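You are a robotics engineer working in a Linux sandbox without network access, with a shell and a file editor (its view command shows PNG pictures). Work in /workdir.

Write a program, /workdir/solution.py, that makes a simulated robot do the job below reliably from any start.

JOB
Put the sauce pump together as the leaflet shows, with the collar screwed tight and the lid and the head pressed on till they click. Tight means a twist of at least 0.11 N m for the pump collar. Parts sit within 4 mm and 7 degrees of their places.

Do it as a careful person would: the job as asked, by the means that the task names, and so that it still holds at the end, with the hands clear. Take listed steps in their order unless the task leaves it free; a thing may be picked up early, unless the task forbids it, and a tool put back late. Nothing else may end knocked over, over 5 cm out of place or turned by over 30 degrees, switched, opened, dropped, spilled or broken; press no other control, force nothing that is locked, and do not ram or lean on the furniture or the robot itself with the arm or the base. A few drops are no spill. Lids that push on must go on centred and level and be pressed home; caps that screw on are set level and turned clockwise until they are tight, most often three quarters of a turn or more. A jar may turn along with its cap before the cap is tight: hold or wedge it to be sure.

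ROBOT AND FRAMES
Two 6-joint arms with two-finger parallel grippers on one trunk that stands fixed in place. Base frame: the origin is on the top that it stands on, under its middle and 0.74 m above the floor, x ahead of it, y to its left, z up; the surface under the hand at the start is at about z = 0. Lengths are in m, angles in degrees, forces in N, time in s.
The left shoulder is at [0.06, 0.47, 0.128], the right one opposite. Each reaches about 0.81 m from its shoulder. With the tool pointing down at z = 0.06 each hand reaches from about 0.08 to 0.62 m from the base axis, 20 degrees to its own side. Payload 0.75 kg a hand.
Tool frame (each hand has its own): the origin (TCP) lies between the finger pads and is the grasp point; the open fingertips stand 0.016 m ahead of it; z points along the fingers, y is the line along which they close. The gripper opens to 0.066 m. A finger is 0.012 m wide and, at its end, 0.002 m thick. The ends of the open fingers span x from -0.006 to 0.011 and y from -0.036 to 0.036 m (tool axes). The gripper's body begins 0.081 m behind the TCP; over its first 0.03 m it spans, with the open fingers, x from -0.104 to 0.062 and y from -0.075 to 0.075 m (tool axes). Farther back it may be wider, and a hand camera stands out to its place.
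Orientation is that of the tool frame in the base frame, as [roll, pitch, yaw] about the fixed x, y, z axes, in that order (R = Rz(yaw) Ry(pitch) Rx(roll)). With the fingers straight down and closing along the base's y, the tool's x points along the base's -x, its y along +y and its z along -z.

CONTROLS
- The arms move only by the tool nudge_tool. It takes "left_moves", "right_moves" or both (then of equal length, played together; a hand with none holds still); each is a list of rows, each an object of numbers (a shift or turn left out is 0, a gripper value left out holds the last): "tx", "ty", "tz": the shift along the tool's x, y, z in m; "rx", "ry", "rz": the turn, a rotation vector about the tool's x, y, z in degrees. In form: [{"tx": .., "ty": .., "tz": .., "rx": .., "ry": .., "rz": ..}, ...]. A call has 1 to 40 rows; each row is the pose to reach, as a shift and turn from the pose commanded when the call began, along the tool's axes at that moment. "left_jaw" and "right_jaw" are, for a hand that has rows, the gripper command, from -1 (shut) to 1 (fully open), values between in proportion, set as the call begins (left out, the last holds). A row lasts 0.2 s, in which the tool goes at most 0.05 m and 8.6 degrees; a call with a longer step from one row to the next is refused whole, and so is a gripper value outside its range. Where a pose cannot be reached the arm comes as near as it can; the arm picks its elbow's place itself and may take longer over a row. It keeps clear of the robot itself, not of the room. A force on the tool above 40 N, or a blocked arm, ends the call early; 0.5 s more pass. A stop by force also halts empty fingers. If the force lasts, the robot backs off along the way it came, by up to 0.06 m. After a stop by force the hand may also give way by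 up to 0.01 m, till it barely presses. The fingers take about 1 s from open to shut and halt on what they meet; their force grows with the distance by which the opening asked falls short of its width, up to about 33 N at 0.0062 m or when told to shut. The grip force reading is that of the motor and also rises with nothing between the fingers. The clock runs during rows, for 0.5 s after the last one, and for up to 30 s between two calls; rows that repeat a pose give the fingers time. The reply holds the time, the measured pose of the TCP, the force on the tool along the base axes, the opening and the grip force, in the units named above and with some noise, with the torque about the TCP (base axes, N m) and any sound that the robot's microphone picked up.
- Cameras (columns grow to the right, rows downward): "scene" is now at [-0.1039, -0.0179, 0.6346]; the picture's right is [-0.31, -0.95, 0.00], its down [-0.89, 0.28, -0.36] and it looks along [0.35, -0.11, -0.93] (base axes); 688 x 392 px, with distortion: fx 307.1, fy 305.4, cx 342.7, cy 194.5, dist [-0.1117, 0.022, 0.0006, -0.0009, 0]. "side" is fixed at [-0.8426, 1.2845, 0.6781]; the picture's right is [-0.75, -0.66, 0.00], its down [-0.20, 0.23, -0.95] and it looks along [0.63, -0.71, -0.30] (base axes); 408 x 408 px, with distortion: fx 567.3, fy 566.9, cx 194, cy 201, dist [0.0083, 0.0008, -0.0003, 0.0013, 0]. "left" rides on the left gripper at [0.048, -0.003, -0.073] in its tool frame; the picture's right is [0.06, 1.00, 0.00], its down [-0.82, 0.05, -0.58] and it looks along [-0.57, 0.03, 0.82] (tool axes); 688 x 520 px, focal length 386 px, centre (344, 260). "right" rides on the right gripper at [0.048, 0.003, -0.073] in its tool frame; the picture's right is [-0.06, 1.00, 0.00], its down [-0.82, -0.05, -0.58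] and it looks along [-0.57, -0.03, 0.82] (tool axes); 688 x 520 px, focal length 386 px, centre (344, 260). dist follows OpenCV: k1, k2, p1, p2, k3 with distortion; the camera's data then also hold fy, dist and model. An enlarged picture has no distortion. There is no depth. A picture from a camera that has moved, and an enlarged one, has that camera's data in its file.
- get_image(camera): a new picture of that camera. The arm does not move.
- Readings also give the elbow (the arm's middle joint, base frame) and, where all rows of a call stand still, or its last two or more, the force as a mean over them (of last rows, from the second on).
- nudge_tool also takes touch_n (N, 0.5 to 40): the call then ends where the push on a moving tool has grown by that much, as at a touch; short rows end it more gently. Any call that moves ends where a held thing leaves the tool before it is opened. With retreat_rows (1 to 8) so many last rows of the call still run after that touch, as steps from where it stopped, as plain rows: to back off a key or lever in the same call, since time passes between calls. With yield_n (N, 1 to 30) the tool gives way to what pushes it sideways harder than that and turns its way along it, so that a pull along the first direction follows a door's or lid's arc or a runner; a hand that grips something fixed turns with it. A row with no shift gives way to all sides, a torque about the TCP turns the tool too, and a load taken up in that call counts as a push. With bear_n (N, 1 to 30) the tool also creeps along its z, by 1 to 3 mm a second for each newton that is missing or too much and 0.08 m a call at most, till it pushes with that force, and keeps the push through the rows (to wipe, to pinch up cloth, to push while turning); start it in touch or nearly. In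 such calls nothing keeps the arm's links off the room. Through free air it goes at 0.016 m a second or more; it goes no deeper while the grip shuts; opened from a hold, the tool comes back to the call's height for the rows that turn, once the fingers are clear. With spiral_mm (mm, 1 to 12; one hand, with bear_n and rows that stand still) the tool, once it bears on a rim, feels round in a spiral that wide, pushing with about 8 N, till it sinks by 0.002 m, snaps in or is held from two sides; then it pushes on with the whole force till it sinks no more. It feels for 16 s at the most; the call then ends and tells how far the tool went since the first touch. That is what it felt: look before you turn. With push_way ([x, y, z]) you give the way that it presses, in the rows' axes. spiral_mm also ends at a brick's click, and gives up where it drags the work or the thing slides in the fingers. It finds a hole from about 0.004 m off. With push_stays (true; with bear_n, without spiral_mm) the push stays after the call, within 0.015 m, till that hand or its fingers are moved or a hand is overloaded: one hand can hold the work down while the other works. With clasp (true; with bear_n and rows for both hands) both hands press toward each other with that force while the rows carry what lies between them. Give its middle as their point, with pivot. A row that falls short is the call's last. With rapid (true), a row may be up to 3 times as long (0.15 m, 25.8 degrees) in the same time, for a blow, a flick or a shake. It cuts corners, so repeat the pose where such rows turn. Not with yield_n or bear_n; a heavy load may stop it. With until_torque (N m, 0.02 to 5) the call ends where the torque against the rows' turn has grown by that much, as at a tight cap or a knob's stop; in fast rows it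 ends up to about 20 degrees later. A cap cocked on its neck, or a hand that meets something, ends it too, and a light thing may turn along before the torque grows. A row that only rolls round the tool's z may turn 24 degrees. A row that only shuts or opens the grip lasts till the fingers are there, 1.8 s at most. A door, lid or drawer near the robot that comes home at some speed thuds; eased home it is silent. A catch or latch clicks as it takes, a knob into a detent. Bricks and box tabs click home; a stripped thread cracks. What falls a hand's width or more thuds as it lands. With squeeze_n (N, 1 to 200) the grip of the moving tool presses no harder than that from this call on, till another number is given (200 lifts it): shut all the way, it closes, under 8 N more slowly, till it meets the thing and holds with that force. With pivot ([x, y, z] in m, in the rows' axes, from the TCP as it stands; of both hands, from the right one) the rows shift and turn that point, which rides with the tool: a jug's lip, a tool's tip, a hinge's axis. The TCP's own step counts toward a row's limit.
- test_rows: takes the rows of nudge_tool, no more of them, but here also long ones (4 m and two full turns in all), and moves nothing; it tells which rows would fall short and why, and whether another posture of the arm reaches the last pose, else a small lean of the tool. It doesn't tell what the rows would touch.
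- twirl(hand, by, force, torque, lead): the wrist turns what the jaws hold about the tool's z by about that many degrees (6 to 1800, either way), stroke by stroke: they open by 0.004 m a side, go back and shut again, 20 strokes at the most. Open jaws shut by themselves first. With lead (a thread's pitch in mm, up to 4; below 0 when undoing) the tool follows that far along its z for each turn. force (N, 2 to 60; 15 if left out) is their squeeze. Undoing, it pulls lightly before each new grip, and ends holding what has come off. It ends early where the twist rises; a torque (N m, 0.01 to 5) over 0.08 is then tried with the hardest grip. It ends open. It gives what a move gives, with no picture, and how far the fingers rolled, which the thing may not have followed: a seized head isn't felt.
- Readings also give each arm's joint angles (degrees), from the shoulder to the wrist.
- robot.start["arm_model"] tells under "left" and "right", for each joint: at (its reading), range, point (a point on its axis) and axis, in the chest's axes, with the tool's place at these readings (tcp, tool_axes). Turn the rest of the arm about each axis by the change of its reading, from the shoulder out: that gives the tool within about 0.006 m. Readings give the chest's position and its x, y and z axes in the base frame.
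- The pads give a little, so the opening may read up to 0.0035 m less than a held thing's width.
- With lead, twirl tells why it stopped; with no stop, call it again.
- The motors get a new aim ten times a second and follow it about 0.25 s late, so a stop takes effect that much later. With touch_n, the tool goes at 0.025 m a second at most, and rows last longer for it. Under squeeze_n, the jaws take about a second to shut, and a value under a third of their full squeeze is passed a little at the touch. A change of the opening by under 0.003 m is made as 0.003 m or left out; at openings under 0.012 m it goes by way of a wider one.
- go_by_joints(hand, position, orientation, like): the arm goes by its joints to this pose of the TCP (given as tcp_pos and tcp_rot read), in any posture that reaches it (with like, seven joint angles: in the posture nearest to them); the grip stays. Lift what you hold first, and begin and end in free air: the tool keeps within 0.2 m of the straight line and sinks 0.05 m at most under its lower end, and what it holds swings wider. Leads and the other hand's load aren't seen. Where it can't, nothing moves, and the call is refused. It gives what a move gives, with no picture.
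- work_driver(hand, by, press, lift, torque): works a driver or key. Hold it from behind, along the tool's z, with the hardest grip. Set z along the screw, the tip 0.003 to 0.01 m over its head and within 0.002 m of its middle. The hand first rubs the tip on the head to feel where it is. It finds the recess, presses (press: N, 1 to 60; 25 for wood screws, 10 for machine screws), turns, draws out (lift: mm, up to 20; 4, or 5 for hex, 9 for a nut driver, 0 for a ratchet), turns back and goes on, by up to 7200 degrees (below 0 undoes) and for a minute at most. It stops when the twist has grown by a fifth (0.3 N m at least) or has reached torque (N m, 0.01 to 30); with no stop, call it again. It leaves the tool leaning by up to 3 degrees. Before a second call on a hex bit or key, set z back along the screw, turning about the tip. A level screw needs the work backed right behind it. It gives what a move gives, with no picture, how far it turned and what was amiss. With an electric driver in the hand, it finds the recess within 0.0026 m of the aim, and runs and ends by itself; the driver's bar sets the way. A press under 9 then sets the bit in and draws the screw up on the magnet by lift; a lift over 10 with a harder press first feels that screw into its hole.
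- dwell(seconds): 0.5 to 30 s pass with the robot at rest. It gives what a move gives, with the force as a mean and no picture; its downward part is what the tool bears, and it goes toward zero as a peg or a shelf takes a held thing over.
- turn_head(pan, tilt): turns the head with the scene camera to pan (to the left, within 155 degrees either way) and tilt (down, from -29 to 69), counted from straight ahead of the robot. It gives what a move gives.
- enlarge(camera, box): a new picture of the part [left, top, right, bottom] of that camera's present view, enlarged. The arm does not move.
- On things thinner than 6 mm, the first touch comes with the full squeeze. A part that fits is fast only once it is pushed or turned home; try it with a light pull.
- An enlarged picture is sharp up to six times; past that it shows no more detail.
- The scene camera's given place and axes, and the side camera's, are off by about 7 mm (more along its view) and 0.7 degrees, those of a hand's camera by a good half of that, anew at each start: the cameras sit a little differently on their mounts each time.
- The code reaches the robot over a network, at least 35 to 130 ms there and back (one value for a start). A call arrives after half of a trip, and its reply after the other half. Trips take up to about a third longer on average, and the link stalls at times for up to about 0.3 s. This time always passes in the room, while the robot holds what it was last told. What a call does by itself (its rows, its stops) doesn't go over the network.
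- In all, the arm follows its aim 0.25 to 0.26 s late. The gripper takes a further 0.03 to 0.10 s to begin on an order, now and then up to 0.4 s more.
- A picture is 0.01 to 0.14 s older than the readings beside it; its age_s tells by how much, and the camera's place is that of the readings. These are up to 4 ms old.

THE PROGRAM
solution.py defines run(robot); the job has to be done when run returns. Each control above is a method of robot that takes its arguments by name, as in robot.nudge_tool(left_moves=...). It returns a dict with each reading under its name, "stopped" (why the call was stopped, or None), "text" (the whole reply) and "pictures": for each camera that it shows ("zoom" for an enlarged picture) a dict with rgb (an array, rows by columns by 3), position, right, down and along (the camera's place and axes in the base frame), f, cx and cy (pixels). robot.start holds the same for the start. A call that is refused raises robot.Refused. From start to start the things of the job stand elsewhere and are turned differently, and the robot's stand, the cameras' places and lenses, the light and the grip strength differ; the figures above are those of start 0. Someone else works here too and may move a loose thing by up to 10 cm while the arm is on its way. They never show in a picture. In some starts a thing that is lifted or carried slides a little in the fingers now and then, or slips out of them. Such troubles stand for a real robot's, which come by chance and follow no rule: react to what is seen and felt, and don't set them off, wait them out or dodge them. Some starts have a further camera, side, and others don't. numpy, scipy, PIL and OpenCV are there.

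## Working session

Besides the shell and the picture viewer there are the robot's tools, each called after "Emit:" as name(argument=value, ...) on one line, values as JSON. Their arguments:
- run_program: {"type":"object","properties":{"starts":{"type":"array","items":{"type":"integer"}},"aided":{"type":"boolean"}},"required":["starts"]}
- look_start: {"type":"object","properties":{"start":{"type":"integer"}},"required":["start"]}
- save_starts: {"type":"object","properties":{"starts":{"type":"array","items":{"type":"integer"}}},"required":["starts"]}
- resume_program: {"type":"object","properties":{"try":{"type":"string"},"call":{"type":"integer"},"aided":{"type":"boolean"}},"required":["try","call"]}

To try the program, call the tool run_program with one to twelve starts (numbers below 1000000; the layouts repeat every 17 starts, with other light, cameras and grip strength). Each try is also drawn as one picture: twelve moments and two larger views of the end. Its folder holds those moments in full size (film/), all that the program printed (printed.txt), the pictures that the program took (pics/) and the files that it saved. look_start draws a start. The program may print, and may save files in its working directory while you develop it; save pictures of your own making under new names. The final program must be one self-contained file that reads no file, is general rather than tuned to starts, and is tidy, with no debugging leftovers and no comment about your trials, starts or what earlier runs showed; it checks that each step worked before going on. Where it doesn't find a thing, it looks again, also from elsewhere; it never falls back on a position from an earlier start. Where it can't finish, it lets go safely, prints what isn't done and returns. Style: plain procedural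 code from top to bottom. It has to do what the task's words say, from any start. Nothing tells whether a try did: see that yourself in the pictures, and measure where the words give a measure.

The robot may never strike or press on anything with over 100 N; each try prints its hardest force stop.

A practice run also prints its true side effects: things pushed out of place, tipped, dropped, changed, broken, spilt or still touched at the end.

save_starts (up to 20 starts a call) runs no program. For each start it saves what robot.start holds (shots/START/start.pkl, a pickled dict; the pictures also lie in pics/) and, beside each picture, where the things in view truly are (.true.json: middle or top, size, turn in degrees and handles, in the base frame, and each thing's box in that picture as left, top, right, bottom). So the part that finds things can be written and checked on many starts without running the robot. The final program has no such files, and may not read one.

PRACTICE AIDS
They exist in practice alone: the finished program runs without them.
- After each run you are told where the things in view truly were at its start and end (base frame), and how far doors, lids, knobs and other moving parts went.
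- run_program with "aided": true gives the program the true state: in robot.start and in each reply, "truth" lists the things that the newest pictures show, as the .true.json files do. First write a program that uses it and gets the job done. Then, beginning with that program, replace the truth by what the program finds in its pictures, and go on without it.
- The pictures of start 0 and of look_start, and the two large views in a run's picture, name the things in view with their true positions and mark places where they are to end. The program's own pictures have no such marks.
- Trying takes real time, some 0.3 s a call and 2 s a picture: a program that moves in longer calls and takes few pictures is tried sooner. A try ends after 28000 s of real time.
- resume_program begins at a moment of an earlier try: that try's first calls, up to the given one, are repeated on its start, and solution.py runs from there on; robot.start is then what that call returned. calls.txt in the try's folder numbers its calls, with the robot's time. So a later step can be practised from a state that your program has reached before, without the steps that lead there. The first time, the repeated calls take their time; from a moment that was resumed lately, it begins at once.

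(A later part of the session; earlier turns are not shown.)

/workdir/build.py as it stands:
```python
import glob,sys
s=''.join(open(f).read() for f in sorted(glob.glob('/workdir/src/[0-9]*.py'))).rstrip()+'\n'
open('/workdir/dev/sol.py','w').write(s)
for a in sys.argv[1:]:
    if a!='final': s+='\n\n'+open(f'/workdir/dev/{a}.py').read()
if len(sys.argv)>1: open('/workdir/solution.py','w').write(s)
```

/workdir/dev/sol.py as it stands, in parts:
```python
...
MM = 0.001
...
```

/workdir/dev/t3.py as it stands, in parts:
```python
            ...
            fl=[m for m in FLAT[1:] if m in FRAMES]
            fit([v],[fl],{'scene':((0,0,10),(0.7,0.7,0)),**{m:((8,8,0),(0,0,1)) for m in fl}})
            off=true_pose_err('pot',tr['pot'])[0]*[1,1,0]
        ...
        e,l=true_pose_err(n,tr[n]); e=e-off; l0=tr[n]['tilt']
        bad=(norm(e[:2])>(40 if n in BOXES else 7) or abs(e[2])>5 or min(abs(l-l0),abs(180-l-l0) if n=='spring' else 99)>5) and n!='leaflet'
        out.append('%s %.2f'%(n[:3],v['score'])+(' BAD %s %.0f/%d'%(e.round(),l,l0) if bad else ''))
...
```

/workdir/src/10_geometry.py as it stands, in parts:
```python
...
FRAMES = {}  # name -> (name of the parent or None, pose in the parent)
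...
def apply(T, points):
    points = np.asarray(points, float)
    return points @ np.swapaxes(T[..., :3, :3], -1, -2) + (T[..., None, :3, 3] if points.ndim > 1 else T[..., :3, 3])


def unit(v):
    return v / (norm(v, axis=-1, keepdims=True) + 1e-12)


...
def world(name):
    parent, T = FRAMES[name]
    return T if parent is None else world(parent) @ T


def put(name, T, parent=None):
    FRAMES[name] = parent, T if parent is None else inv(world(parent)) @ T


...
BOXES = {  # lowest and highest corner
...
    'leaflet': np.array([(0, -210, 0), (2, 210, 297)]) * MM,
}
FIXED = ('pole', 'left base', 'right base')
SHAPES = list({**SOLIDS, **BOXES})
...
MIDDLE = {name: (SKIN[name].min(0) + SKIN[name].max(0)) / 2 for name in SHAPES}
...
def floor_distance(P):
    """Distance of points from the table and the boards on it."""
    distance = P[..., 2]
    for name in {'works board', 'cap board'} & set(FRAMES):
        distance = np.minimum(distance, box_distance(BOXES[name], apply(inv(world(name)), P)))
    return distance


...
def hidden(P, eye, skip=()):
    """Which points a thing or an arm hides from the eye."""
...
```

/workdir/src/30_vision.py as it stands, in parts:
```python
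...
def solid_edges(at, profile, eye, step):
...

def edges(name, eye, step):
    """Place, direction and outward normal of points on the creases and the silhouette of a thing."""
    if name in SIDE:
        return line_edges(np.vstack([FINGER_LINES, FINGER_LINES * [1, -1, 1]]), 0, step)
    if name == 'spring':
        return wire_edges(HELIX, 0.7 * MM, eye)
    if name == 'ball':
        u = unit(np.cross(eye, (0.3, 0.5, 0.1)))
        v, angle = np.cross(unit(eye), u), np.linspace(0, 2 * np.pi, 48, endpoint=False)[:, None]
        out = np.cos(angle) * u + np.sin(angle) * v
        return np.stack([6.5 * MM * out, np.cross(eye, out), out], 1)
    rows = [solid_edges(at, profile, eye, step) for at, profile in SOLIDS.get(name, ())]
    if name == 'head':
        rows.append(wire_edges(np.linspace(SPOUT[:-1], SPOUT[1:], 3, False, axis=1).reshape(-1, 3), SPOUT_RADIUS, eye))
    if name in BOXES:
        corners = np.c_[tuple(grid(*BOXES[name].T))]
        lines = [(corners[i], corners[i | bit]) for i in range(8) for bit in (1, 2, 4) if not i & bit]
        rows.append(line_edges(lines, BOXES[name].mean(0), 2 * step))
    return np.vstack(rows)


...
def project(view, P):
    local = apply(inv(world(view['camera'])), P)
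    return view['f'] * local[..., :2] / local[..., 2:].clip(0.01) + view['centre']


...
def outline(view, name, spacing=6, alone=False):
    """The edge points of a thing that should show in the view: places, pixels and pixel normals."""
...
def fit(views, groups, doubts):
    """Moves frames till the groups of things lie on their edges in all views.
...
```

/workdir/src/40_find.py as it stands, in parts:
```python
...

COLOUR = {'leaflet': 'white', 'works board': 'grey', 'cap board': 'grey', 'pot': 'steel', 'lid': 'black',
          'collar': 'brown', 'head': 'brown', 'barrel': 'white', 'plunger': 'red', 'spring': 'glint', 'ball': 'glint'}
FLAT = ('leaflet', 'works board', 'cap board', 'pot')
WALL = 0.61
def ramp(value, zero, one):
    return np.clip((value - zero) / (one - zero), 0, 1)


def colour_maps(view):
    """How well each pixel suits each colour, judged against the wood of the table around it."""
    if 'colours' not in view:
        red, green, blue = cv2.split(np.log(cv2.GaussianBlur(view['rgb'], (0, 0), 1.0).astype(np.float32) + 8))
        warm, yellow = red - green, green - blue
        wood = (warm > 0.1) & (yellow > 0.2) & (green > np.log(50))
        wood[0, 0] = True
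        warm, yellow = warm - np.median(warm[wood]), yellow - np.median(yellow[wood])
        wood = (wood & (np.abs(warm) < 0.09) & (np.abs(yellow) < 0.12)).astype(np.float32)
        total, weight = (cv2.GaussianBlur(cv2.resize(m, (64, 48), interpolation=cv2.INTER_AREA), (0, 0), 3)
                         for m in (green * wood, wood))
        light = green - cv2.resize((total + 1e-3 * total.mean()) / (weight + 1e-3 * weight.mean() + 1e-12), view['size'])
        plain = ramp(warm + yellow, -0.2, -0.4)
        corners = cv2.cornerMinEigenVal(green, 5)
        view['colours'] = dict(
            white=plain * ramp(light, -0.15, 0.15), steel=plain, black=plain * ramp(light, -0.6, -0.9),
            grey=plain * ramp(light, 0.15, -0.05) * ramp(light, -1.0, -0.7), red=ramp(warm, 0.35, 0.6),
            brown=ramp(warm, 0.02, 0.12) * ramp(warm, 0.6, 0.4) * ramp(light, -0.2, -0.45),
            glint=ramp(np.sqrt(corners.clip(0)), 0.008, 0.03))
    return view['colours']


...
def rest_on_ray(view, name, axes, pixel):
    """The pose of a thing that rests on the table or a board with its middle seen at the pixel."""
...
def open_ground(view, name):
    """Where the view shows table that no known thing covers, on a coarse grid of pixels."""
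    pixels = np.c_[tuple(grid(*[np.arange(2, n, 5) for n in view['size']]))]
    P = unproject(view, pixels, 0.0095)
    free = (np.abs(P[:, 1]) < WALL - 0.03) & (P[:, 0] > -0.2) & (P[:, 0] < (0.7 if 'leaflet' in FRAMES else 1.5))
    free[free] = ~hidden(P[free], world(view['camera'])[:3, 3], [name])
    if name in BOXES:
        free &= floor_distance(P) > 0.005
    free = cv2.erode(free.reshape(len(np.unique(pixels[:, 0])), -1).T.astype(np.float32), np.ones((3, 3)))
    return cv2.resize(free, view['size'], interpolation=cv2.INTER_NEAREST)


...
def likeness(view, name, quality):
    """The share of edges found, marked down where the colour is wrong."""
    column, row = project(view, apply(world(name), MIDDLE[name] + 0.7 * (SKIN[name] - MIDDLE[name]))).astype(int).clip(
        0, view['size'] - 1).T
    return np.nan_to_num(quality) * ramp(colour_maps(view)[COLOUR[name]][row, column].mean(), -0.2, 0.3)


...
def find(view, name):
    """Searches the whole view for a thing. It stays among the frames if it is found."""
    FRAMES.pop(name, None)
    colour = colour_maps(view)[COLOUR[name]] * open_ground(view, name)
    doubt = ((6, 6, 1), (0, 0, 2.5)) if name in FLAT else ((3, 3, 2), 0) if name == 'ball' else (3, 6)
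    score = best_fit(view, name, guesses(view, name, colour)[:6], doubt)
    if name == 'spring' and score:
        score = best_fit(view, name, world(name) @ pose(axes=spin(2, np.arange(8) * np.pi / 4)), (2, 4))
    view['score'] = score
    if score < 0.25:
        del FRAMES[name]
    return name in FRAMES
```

View /workdir/tmp/a.png

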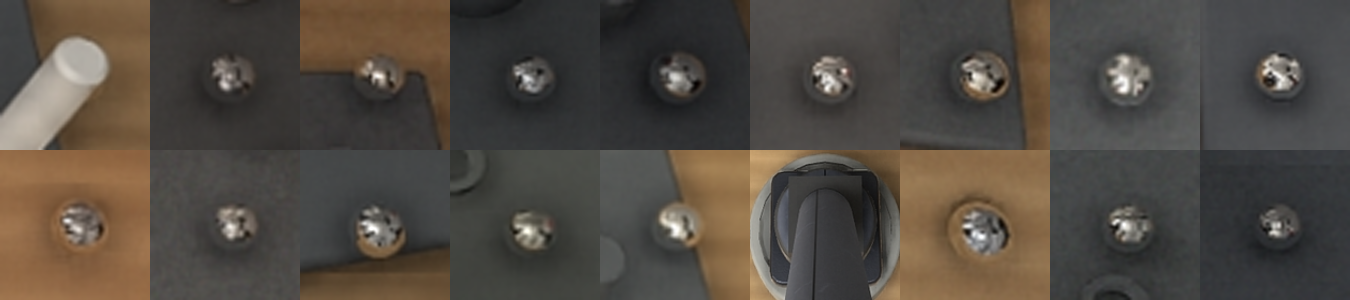

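```bash
cd /workdir; python3 - <<'EOF'
import re
s=open('src/30_vision.py').read()
a=s.index("    if name == 'ball':\n        u = unit"); b=s.index("    rows = [solid_edges(at, profile, eye, step)")
s=s[:a]+"    if name == 'ball':\n        return ball_edges(unit(eye))\n"+s[b:]
s=s.replace("def edges(name, eye, step):",'''def ball_edges(sight):
    """The silhouette of the shiny ball and, while it lies on the table, the horizon that it mirrors."""
    angle = np.linspace(0, 2 * np.pi, 40, endpoint=False)
    level = np.c_[np.cos(angle), np.sin(angle), 0 * angle]
    across = unit(np.cross(sight, (0.3, 0.5, 0.1)))
    curves = [level[:, :2] @ [across, np.cross(sight, across)]]
    if FRAMES['ball'][0] is None:
        curves.append(unit(level + sight))
    return np.vstack([np.stack([6.5 * MM * n, np.roll(n, 1, 0) - np.roll(n, -1, 0), n], 1) for n in curves])


def edges(name, eye, step):''')
open('src/30_vision.py','w').write(s)
s=open('src/40_find.py').read()
s=s.replace("'pot': 'steel'","'pot': 'white'").replace(" steel=plain,","")
s=s.replace("cv2.cornerMinEigenVal(green, 5)","cv2.cornerMinEigenVal(cv2.cvtColor(view['smooth'], cv2.COLOR_RGB2GRAY), 5)").replace("0.008, 0.03))","2, 6))")
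s=s.replace("plain = ramp(warm + yellow, -0.2, -0.4)","plain = ramp(warm + yellow, -0.2, -0.4) * view['rgb'].any(2)")
a=s.index("    free = (np.abs(P[:, 1]) < WALL"); b=s.index("        free &= floor_distance")
s=s[:a]+'''    far = world('leaflet')[0, 3] + 0.17 if 'leaflet' in FRAMES else 1.5
    free = (np.abs(P[:, 1]) < np.where(P[:, 0] < 0.1, 0.36, WALL - 0.03)) & (P[:, 0] > -0.2) & (P[:, 0] < far)
    free[free] = ~hidden(P[free], world(view['camera'])[:3, 3], BOARDS)
    if name in FLAT:
'''+s[b:]
s=s.replace("FLAT = ('leaflet', 'works board', 'cap board', 'pot')","FLAT = ('leaflet', *BOARDS, 'pot')")
s=s.replace('''    """The share of edges found, marked down where the colour is wrong."""''','''    """The share of edges found, marked down where the colour is wrong or much of the thing is hidden."""
    shown = len(outline(view, name)[0]) / (len(outline(view, name, alone=True)[0]) + 1)''').replace("return np.nan_to_num(quality) * ramp(","return np.nan_to_num(quality) * ramp(shown, 0, 0.7) * ramp(")
s=s.replace("((6, 6, 1), (0, 0, 2.5))","((6, 6, 6), (0, 0, 2.5))")
open('src/40_find.py','w').write(s)
s=open('src/10_geometry.py').read()
s=s.replace("FIXED = (","BOARDS = ('works board', 'cap board')\nFIXED = (").replace("{'works board', 'cap board'} & set(FRAMES)","set(BOARDS) & set(FRAMES)")
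open('src/10_geometry.py','w').write(s)
s=open('dev/t3.py').read()
s=s.replace("            fit([v],[fl],{'scene':((0,0,10),(0.7,0.7,0)),**{m:((8,8,0),(0,0,1)) for m in fl}})","""            for m in fl: put(m,rest_on_ray(v,m,world(m)[:3,:3],project(v,apply(world(m),MIDDLE[m]))))
            fit([v],[[m] for m in fl],{'scene':((0,0,10),(0.7,0.7,0)),**{m:((6,6,0),(0,0,1)) for m in fl}})""").replace("and n!='leaflet'","and n not in BOXES or (n in BOXES and norm(e[:2])>40)")
open('dev/t3.py','w').write(s)
EOF
python3 build.py; cd dev; export OMP_NUM_THREADS=1 OPENBLAS_NUM_THREADS=1; (python3 t3.py 0 1 2 3 4 5 6 7 8 > ../tmp/o1 2>&1 & python3 t3.py 9 10 11 12 13 14 15 16 > ../tmp/o2 2>&1; wait); cat ../tmp/o1 ../tmp/o2
```

```text
0 3s lea 0.82 wor 0.64 cap 0.68 pot 0.71 lid 0.68 col 0.75 hea 0.67 bar 0.75 plu 0.49 spr 0.42 bal 0.28 BAD [-408.  643.    0.] 0/0
1 3s lea 0.64 wor 0.64 cap 0.65 pot 0.66 lid 0.72 col 0.65 BAD [-3.  0.  8.] 1/0 hea 0.71 bar 0.71 plu 0.48 spr 0.43 bal 0.43
2 3s lea 0.94 wor 0.61 cap 0.61 pot 0.60 lid 0.73 col 0.72 hea 0.69 bar 0.78 plu 0.56 spr 0.46 bal 0.43 BAD [-136.  419.   -1.] 0/0
3 3s lea 0.80 wor 0.66 cap 0.77 pot 0.72 lid 0.71 col 0.71 hea 0.74 bar 0.67 BAD [-3. -0.  5.] 87/88 plu 0.53 spr 0.39 bal 0.49 BAD [-49. 330.  -1.] 0/0
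4 3s lea 0.85 wor 0.54 cap 0.58 pot 0.64 lid 0.72 col 0.46 hea 0.76 bar 0.75 plu 0.53 spr 0.48 bal 0.46
5 3s lea 0.80 wor 0.62 cap 0.68 pot 0.67 lid 0.73 col 0.72 hea 0.78 bar 0.68 plu 0.54 spr 0.53 bal 0.52
6 3s lea 0.63 BAD [-47.  -5. -26.] 30/0 wor 0.64 cap 0.77 pot 0.71 lid 0.73 col 0.76 hea 0.75 BAD [ 2.  3. -6.] 1/0 bar 0.72 plu 0.55 spr 0.51 bal 0.52 BAD [ 52. 446.  -0.] 0/0
7 4s lea 0.75 BAD [177. -56.  -3.] 30/0 wor 0.61 cap 0.53 pot 0.66 lid 0.74 col 0.72 hea 0.72 bar 0.37 BAD [202. 325.   9.] 85/88 plu 0.50 spr 0.44 bal 0.63 BAD [312.   7.  -9.] 0/0
8 3s lea 0.53 BAD [-36.  24.  12.] 30/0 wor 0.58 cap 0.61 pot 0.67 lid 0.76 col 0.73 BAD [-1.  5. -6.] 11/13 hea 0.77 bar 0.76 plu 0.57 spr 0.52 bal 0.54 BAD [-32. 282.  -0.] 0/0
9 3s lea 0.60 wor 0.69 cap 0.64 BAD [  -0. -394.  -14.] 0/0 pot 0.63 lid 0.72 col 0.68 hea 0.78 BAD [ 2.  2. -6.] 1/0 bar 0.71 plu 0.53 spr 0.54 bal 0.47 BAD [123. 351.  -0.] 0/0
10 3s lea 0.73 wor 0.71 cap 0.65 pot 0.66 lid 0.73 col 0.70 hea 0.65 bar 0.72 plu 0.55 spr 0.50 bal 0.51 BAD [-46. 404.  -0.] 0/0
11 3s lea 0.48 wor 0.63 cap 0.69 pot 0.56 lid 0.75 col 0.77 hea 0.79 bar 0.73 plu 0.53 spr 0.47 bal 0.44 BAD [ 88. 330.   0.] 0/0
12 3s lea 0.82 wor 0.60 cap 0.57 pot 0.63 lid 0.74 col 0.70 hea 0.77 bar 0.68 plu 0.54 spr 0.53 bal 0.40
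13 3s lea 0.83 wor 0.54 cap 0.57 pot 0.73 lid 0.76 col 0.70 hea 0.79 bar 0.76 plu 0.54 spr 0.49 bal 0.58
14 3s lea 0.82 wor 0.62 cap 0.74 pot 0.59 lid 0.74 col 0.72 BAD [-2. -0.  7.] 1/0 hea 0.82 bar 0.74 plu 0.36 spr 0.42 bal 0.47 BAD [203. 401.   8.] 0/14
15 3s lea 0.47 wor 0.59 cap 0.69 pot 0.63 lid 0.78 col 0.77 hea 0.77 bar 0.73 plu 0.53 spr 0.52 bal 0.46 BAD [  4. 326.   0.] 0/0
16 4s lea 0.82 wor 0.56 cap 0.58 pot 0.63 lid 0.73 col 0.75 hea 0.74 BAD [-4. -1.  7.] 2/2 bar 0.74 plu 0.54 spr 0.45 bal 0.56
```

```bash
cd /workdir && ls && ls src dev runs && wc -l src/*.py && cat build.py && cat src/00_head.py src/10_geometry.py
```

```text
build.py
dev
pics
runs
shots
solution.py
src
start0
tmp
dev:
ba.py
base0.py
data.py
err.py
err2.py
fing.py
fric.py
sol.py
spr.py
t1.py
t2.py
t3.py
t4.py
t5.py
tools.py
vis0.py

runs:
002_start0
003_start0
003_start13
004_start13
005_start1
006_start1
006_start18
008_start0
008_start1
008_start10
008_start11
008_start2
008_start3
008_start4
008_start5
008_start6
008_start7
008_start8
008_start9
009_start10
009_start12
009_start13
009_start14
009_start15
009_start16
009_start7

src:
00_head.py
10_geometry.py
20_arm.py
30_vision.py
40_find.py
   23 src/00_head.py
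  216 src/10_geometry.py
   72 src/20_arm.py
  253 src/30_vision.py
  138 src/40_find.py
  702 total
import glob,sys
s=''.join(open(f).read() for f in sorted(glob.glob('/workdir/src/[0-9]*.py'))).rstrip()+'\n'
open('/workdir/dev/sol.py','w').write(s)
for a in sys.argv[1:]:
    if a!='final': s+='\n\n'+open(f'/workdir/dev/{a}.py').read()
if len(sys.argv)>1: open('/workdir/solution.py','w').write(s)
"""Puts the sauce pump together: lid, barrel, ball, spring, plunger, collar, head.

Every thing has a shape model whose edges are fitted to the pictures. The fitted poses give the grasps,
the obstacles for the arms and the corrections with which a held part is lined up with its place.
Lengths are in metres and angles in radians, except in tables marked mm or degrees.
"""
import cv2
import numpy as np
from numpy.linalg import inv, norm
from scipy.sparse.csgraph import dijkstra
from scipy.spatial.distance import cdist
from scipy.spatial.transform import Rotation

MM = 0.001
DEG = np.pi / 180
UP = np.array([0.0, 0.0, 1.0])
RNG = np.random.default_rng(0)


class Setback(Exception):
    """A step did not work out and has to be begun again."""


# ---------------------------------------------------------------- poses

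FRAMES = {}  # name -> (name of the parent or None, pose in the parent)


def pose(place=(0, 0, 0), axes=np.eye(3)):
    place, axes = np.asarray(place, float), np.asarray(axes, float)
    T = np.zeros(np.broadcast_shapes(place.shape[:-1], axes.shape[:-2]) + (4, 4))
    T[..., :3, :3], T[..., :3, 3], T[..., 3, 3] = axes, place, 1
    return T


def spin(axis, angle):
    """Rotations about the x (0), y (1) or z (2) axis."""
    R = np.zeros(np.shape(angle) + (3, 3))
    i, j = (axis + 1) % 3, (axis + 2) % 3
    R[..., axis, axis] = 1
    R[..., i, i] = R[..., j, j] = np.cos(angle)
    R[..., j, i], R[..., i, j] = np.sin(angle), -np.sin(angle)
    return R


def apply(T, points):
    points = np.asarray(points, float)
    return points @ np.swapaxes(T[..., :3, :3], -1, -2) + (T[..., None, :3, 3] if points.ndim > 1 else T[..., :3, 3])


def unit(v):
    return v / (norm(v, axis=-1, keepdims=True) + 1e-12)


def shifted(T, twist):
    return pose(T[:3, 3] + twist[:3], Rotation.from_rotvec(twist[3:]).as_matrix() @ T[:3, :3])


def twist_between(A, B):
    return np.r_[B[:3, 3] - A[:3, 3], Rotation.from_matrix(B[:3, :3] @ A[:3, :3].T).as_rotvec()]


def lean(T):
    return np.arccos(np.clip(T[2, 2], -1, 1))


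def grid(*axes):
    return [a.ravel() for a in np.meshgrid(*axes, indexing='ij')]


def world(name):
    parent, T = FRAMES[name]
    return T if parent is None else world(parent) @ T


def put(name, T, parent=None):
    FRAMES[name] = parent, T if parent is None else inv(world(parent)) @ T


def ancestry(name):
    return [] if name is None else [name] + ancestry(FRAMES[name][0])


# ---------------------------------------------------------------- shapes

def turned(*profile, at=(0, 0, 0)):
    """A solid of revolution from its outline in (radius, height), in mm."""
    return np.array(at) * MM, np.array(profile) * MM


def cup(outer, inner, height, at):
    return turned((0, 0), (outer, 0), (outer, height), (inner, height), (inner, 0.5), (0, 0.5), at=at)


def peg(radius, height, at):
    return turned((0, 0), (radius, 0), (radius, height - 1), (radius - 1, height), (0, height), at=at)


SOLIDS = {
    'pot': [turned((0, 0), (62.1, 0), (62.1, 12), (48, 18), (48, 118), (45, 118), (45, 18.6), (0, 18.6))],
    'lid': [turned((15, 14), (49, 14), (49, 0), (52.5, 0), (52.5, 18.4), (20, 18.4), (20, 40), (17, 40), (15, 38),
                   (15, 14))],
    'barrel': [turned((0, 0), (12, 0), (14.5, 2.6), (14.5, 115.7), (19.5, 115.7), (19.5, 118.6), (14.5, 118.6),
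                      (14.5, 130), (12, 130), (11, 128), (11, 12), (0, 12))],
    'ball': [turned(*[(6.5 * np.sin(a), -6.5 * np.cos(a)) for a in np.linspace(0, np.pi, 7)])],
    'spring': [turned((0, 0), (10.2, 0), (10.2, 75), (0, 75))],
    'plunger': [turned((0, 0), (8.8, 0), (10.7, 1.9), (10.7, 20.1), (8.8, 22), (6, 22), (6, 98.6), (4.6, 100),
                       (0, 100))],
    'collar': [turned((6.75, 32), (20.5, 32), (20.5, 0), (24.8, 0), (24.8, 34), (22.8, 36), (6.75, 36), (6.75, 32))],
    'head': [turned((0, 14), (6.5, 14), (6.5, 0), (10.8, 0), (10.8, 15.8), (19, 15.8), (19, 28), (15, 31), (0, 31))],
    'works board': [cup(19.5, 15.5, 25, (60, 40, 8)), peg(7, 25, (60, -40, 8)), cup(8.5, 5.5, 2, (-50, 40, 8)),
                    cup(15.7, 12.2, 18, (-50, -40, 8))],
    'cap board': [peg(5.3, 10, (-45, -42, 8))],
    'pole': [turned((0, -20), (57, -20), (57, 25), (28, 60), (24, 520), (0, 520))],
    'left base': [turned((0, 0), (112, 0), (112, 25), (75, 40), (75, 150), (0, 150))],
    'right base': [turned((0, 0), (112, 0), (112, 25), (75, 40), (75, 150), (0, 150))],
}
BOXES = {  # lowest and highest corner
    'works board': np.array([(-110, -80, 0), (110, 80, 8)]) * MM,
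    'cap board': np.array([(-125, -80, 0), (125, 80, 8)]) * MM,
    'leaflet': np.array([(0, -210, 0), (2, 210, 297)]) * MM,
}
BOARDS = ('works board', 'cap board')
FIXED = ('pole', 'left base', 'right base')
SHAPES = list({**SOLIDS, **BOXES})
SPOUT = np.c_[np.interp(np.arange(11), [0, 8, 10], [21, 57.6, 63.9]), np.zeros(11),
              np.interp(np.arange(11), [0, 8, 10], [21.9, 20.9, 9])] * MM
SPOUT_RADIUS = 4.4 * MM
COIL = np.linspace(-5.5, 5.5, 11 * 14)
HELIX = np.c_[9.45 * np.cos(2 * np.pi * COIL), 9.45 * np.sin(2 * np.pi * COIL),
              np.interp(COIL, [-5.5, -4.5, 4.5, 5.5], [1.1, 2.6, 72.4, 73.9])] * MM


def skin(name):
    """Points that cover the outside of a thing."""
    if name in BOXES:
        return np.c_[tuple(grid(*[np.linspace(a, b, 2 + int((b - a) / 0.04)) for a, b in BOXES[name].T]))]
    points = [SPOUT] if name == 'head' else []
    at, profile = SOLIDS[name][0]
    for a, b in zip(profile, profile[1:]):
        for r, z in np.linspace(a, b, 2 + int(norm(b - a) / 0.02)) if b[1] > a[1] else ():
            angle = np.linspace(0, 2 * np.pi, 6 + int(r / 0.004), endpoint=False)
            points.append(np.c_[r * np.cos(angle), r * np.sin(angle), np.full(len(angle), z)])
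    return np.vstack(points)


SKIN = {name: skin(name) for name in SHAPES}
MIDDLE = {name: (SKIN[name].min(0) + SKIN[name].max(0)) / 2 for name in SHAPES}
SIZE = {name: norm(SKIN[name] - MIDDLE[name], axis=1).max() for name in SHAPES}


def present(skip=()):
    return [name for name in SHAPES if name in FRAMES and name not in skip]


def solid_distance(profile, P):
    """Signed distance of points from a solid of revolution."""
    a, d = profile[:-1], np.diff(profile, axis=0)
    r, z = np.hypot(P[:, :1], P[:, 1:2]) - a[:, 0], P[:, 2:] - a[:, 1]
    t = np.clip((r * d[:, 0] + z * d[:, 1]) / (d * d).sum(1), 0, 1)
    crossed = ((z >= 0) != (z >= d[:, 1])) & (r < z * d[:, 0] / (d[:, 1] + 1e-12))
    return np.hypot(r - t * d[:, 0], z - t * d[:, 1]).min(1) * (1 - 2 * (crossed.sum(1) % 2))


def thing_distance(name, P):
    """Signed distance of points from a thing, both in its own frame; the slab of a board is left out."""
    distance = np.full(len(P), 1.0)
    for at, profile in SOLIDS.get(name, ()):
        distance = np.minimum(distance, solid_distance(profile, P - at))
    if name == 'head':
        distance = np.minimum(distance, cdist(P, SPOUT).min(1) - SPOUT_RADIUS)
    return box_distance(BOXES[name], P) if name == 'leaflet' else distance


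def box_distance(box, P):
    out = np.maximum(box[0] - P, P - box[1])
    return norm(out.clip(0), axis=-1) + out.max(-1).clip(None, 0)


def floor_distance(P):
    """Distance of points from the table and the boards on it."""
    distance = P[..., 2]
    for name in set(BOARDS) & set(FRAMES):
        distance = np.minimum(distance, box_distance(BOXES[name], apply(inv(world(name)), P)))
    return distance


def solid_hides(profile, P, eye):
    (r0, z0), (r1, z1) = profile[:-1].T, profile[1:].T
    flat, d = np.abs(z1 - z0) < 1e-6, eye - P
    with np.errstate(all='ignore'):
        t = (z0 - P[:, 2:]) / d[:, 2:]
        r = np.hypot(P[:, :1] + t * d[:, :1], P[:, 1:2] + t * d[:, 1:2])
        hit = flat & (t > 1e-4) & (t < 1) & ((r - r0) * (r - r1) < 0)
        slope = (r1 - r0) / (z1 - z0)
        m, n = r0 + slope * (P[:, 2:] - z0), slope * d[:, 2:]
        a, b, c = ((u[:, :2] * v[:, :2]).sum(1, keepdims=True) - w for u, v, w in
                   ((d, d, n * n), (P, d, m * n), (P, P, m * m)))
        for sign in (1, -1):
            t = (sign * np.sqrt(b * b - a * c) - b) / a
            z = P[:, 2:] + t * d[:, 2:]
            hit |= ~flat & (t > 1e-4) & (t < 1) & ((z - z0) * (z - z1) < 0)
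    return hit.any(1)


def box_hides(box, P, eye):
    t = (box[:, None] - P) / (eye - P + 1e-12)
    return t.min(0).max(1).clip(0) < t.max(0).min(1).clip(None, 1)


def line_distance(centres, P, eye):
    """Distance of each centre (last axis) from the lines between the points and the eye."""
    d, c = P - eye, centres - eye
    length2, dot = (d * d).sum(-1)[..., None], d @ np.swapaxes(c, -1, -2)
    t = np.clip(dot / length2, 0, 1)
    return np.sqrt(np.abs((c * c).sum(-1)[..., None, :] - 2 * t * dot + t * t * length2))


def hidden(P, eye, skip=()):
    """Which points a thing or an arm hides from the eye."""
    out = np.zeros(len(P), bool)
    for name in present(skip):
        T = world(name)
        near = ~out & (line_distance(apply(T, MIDDLE[name][None]), P, eye)[:, 0] < SIZE[name] + 0.005)
        if near.any():
            local, source = apply(inv(T), P[near]), apply(inv(T), eye)
            hits = [solid_hides(profile, local - at, source - at) for at, profile in SOLIDS.get(name, ())]
            if name in BOXES:
                hits.append(box_hides(BOXES[name], local, source))
            if name == 'head':
                hits.append((line_distance(SPOUT, local, source) < SPOUT_RADIUS).any(1))
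            out[near] = np.any(hits, 0)
    for hand in set(ARMS) - set(skip):
        centres, radii = arm_spheres(hand, ARMS[hand]['q'], ARMS[hand]['width'], world(hand))
        radii = np.where(norm(centres - eye, axis=1) < radii + 0.012, 0, radii + 0.0015)
        out[~out] = (line_distance(centres, P[~out], eye) < radii).any(1)
    return out
```

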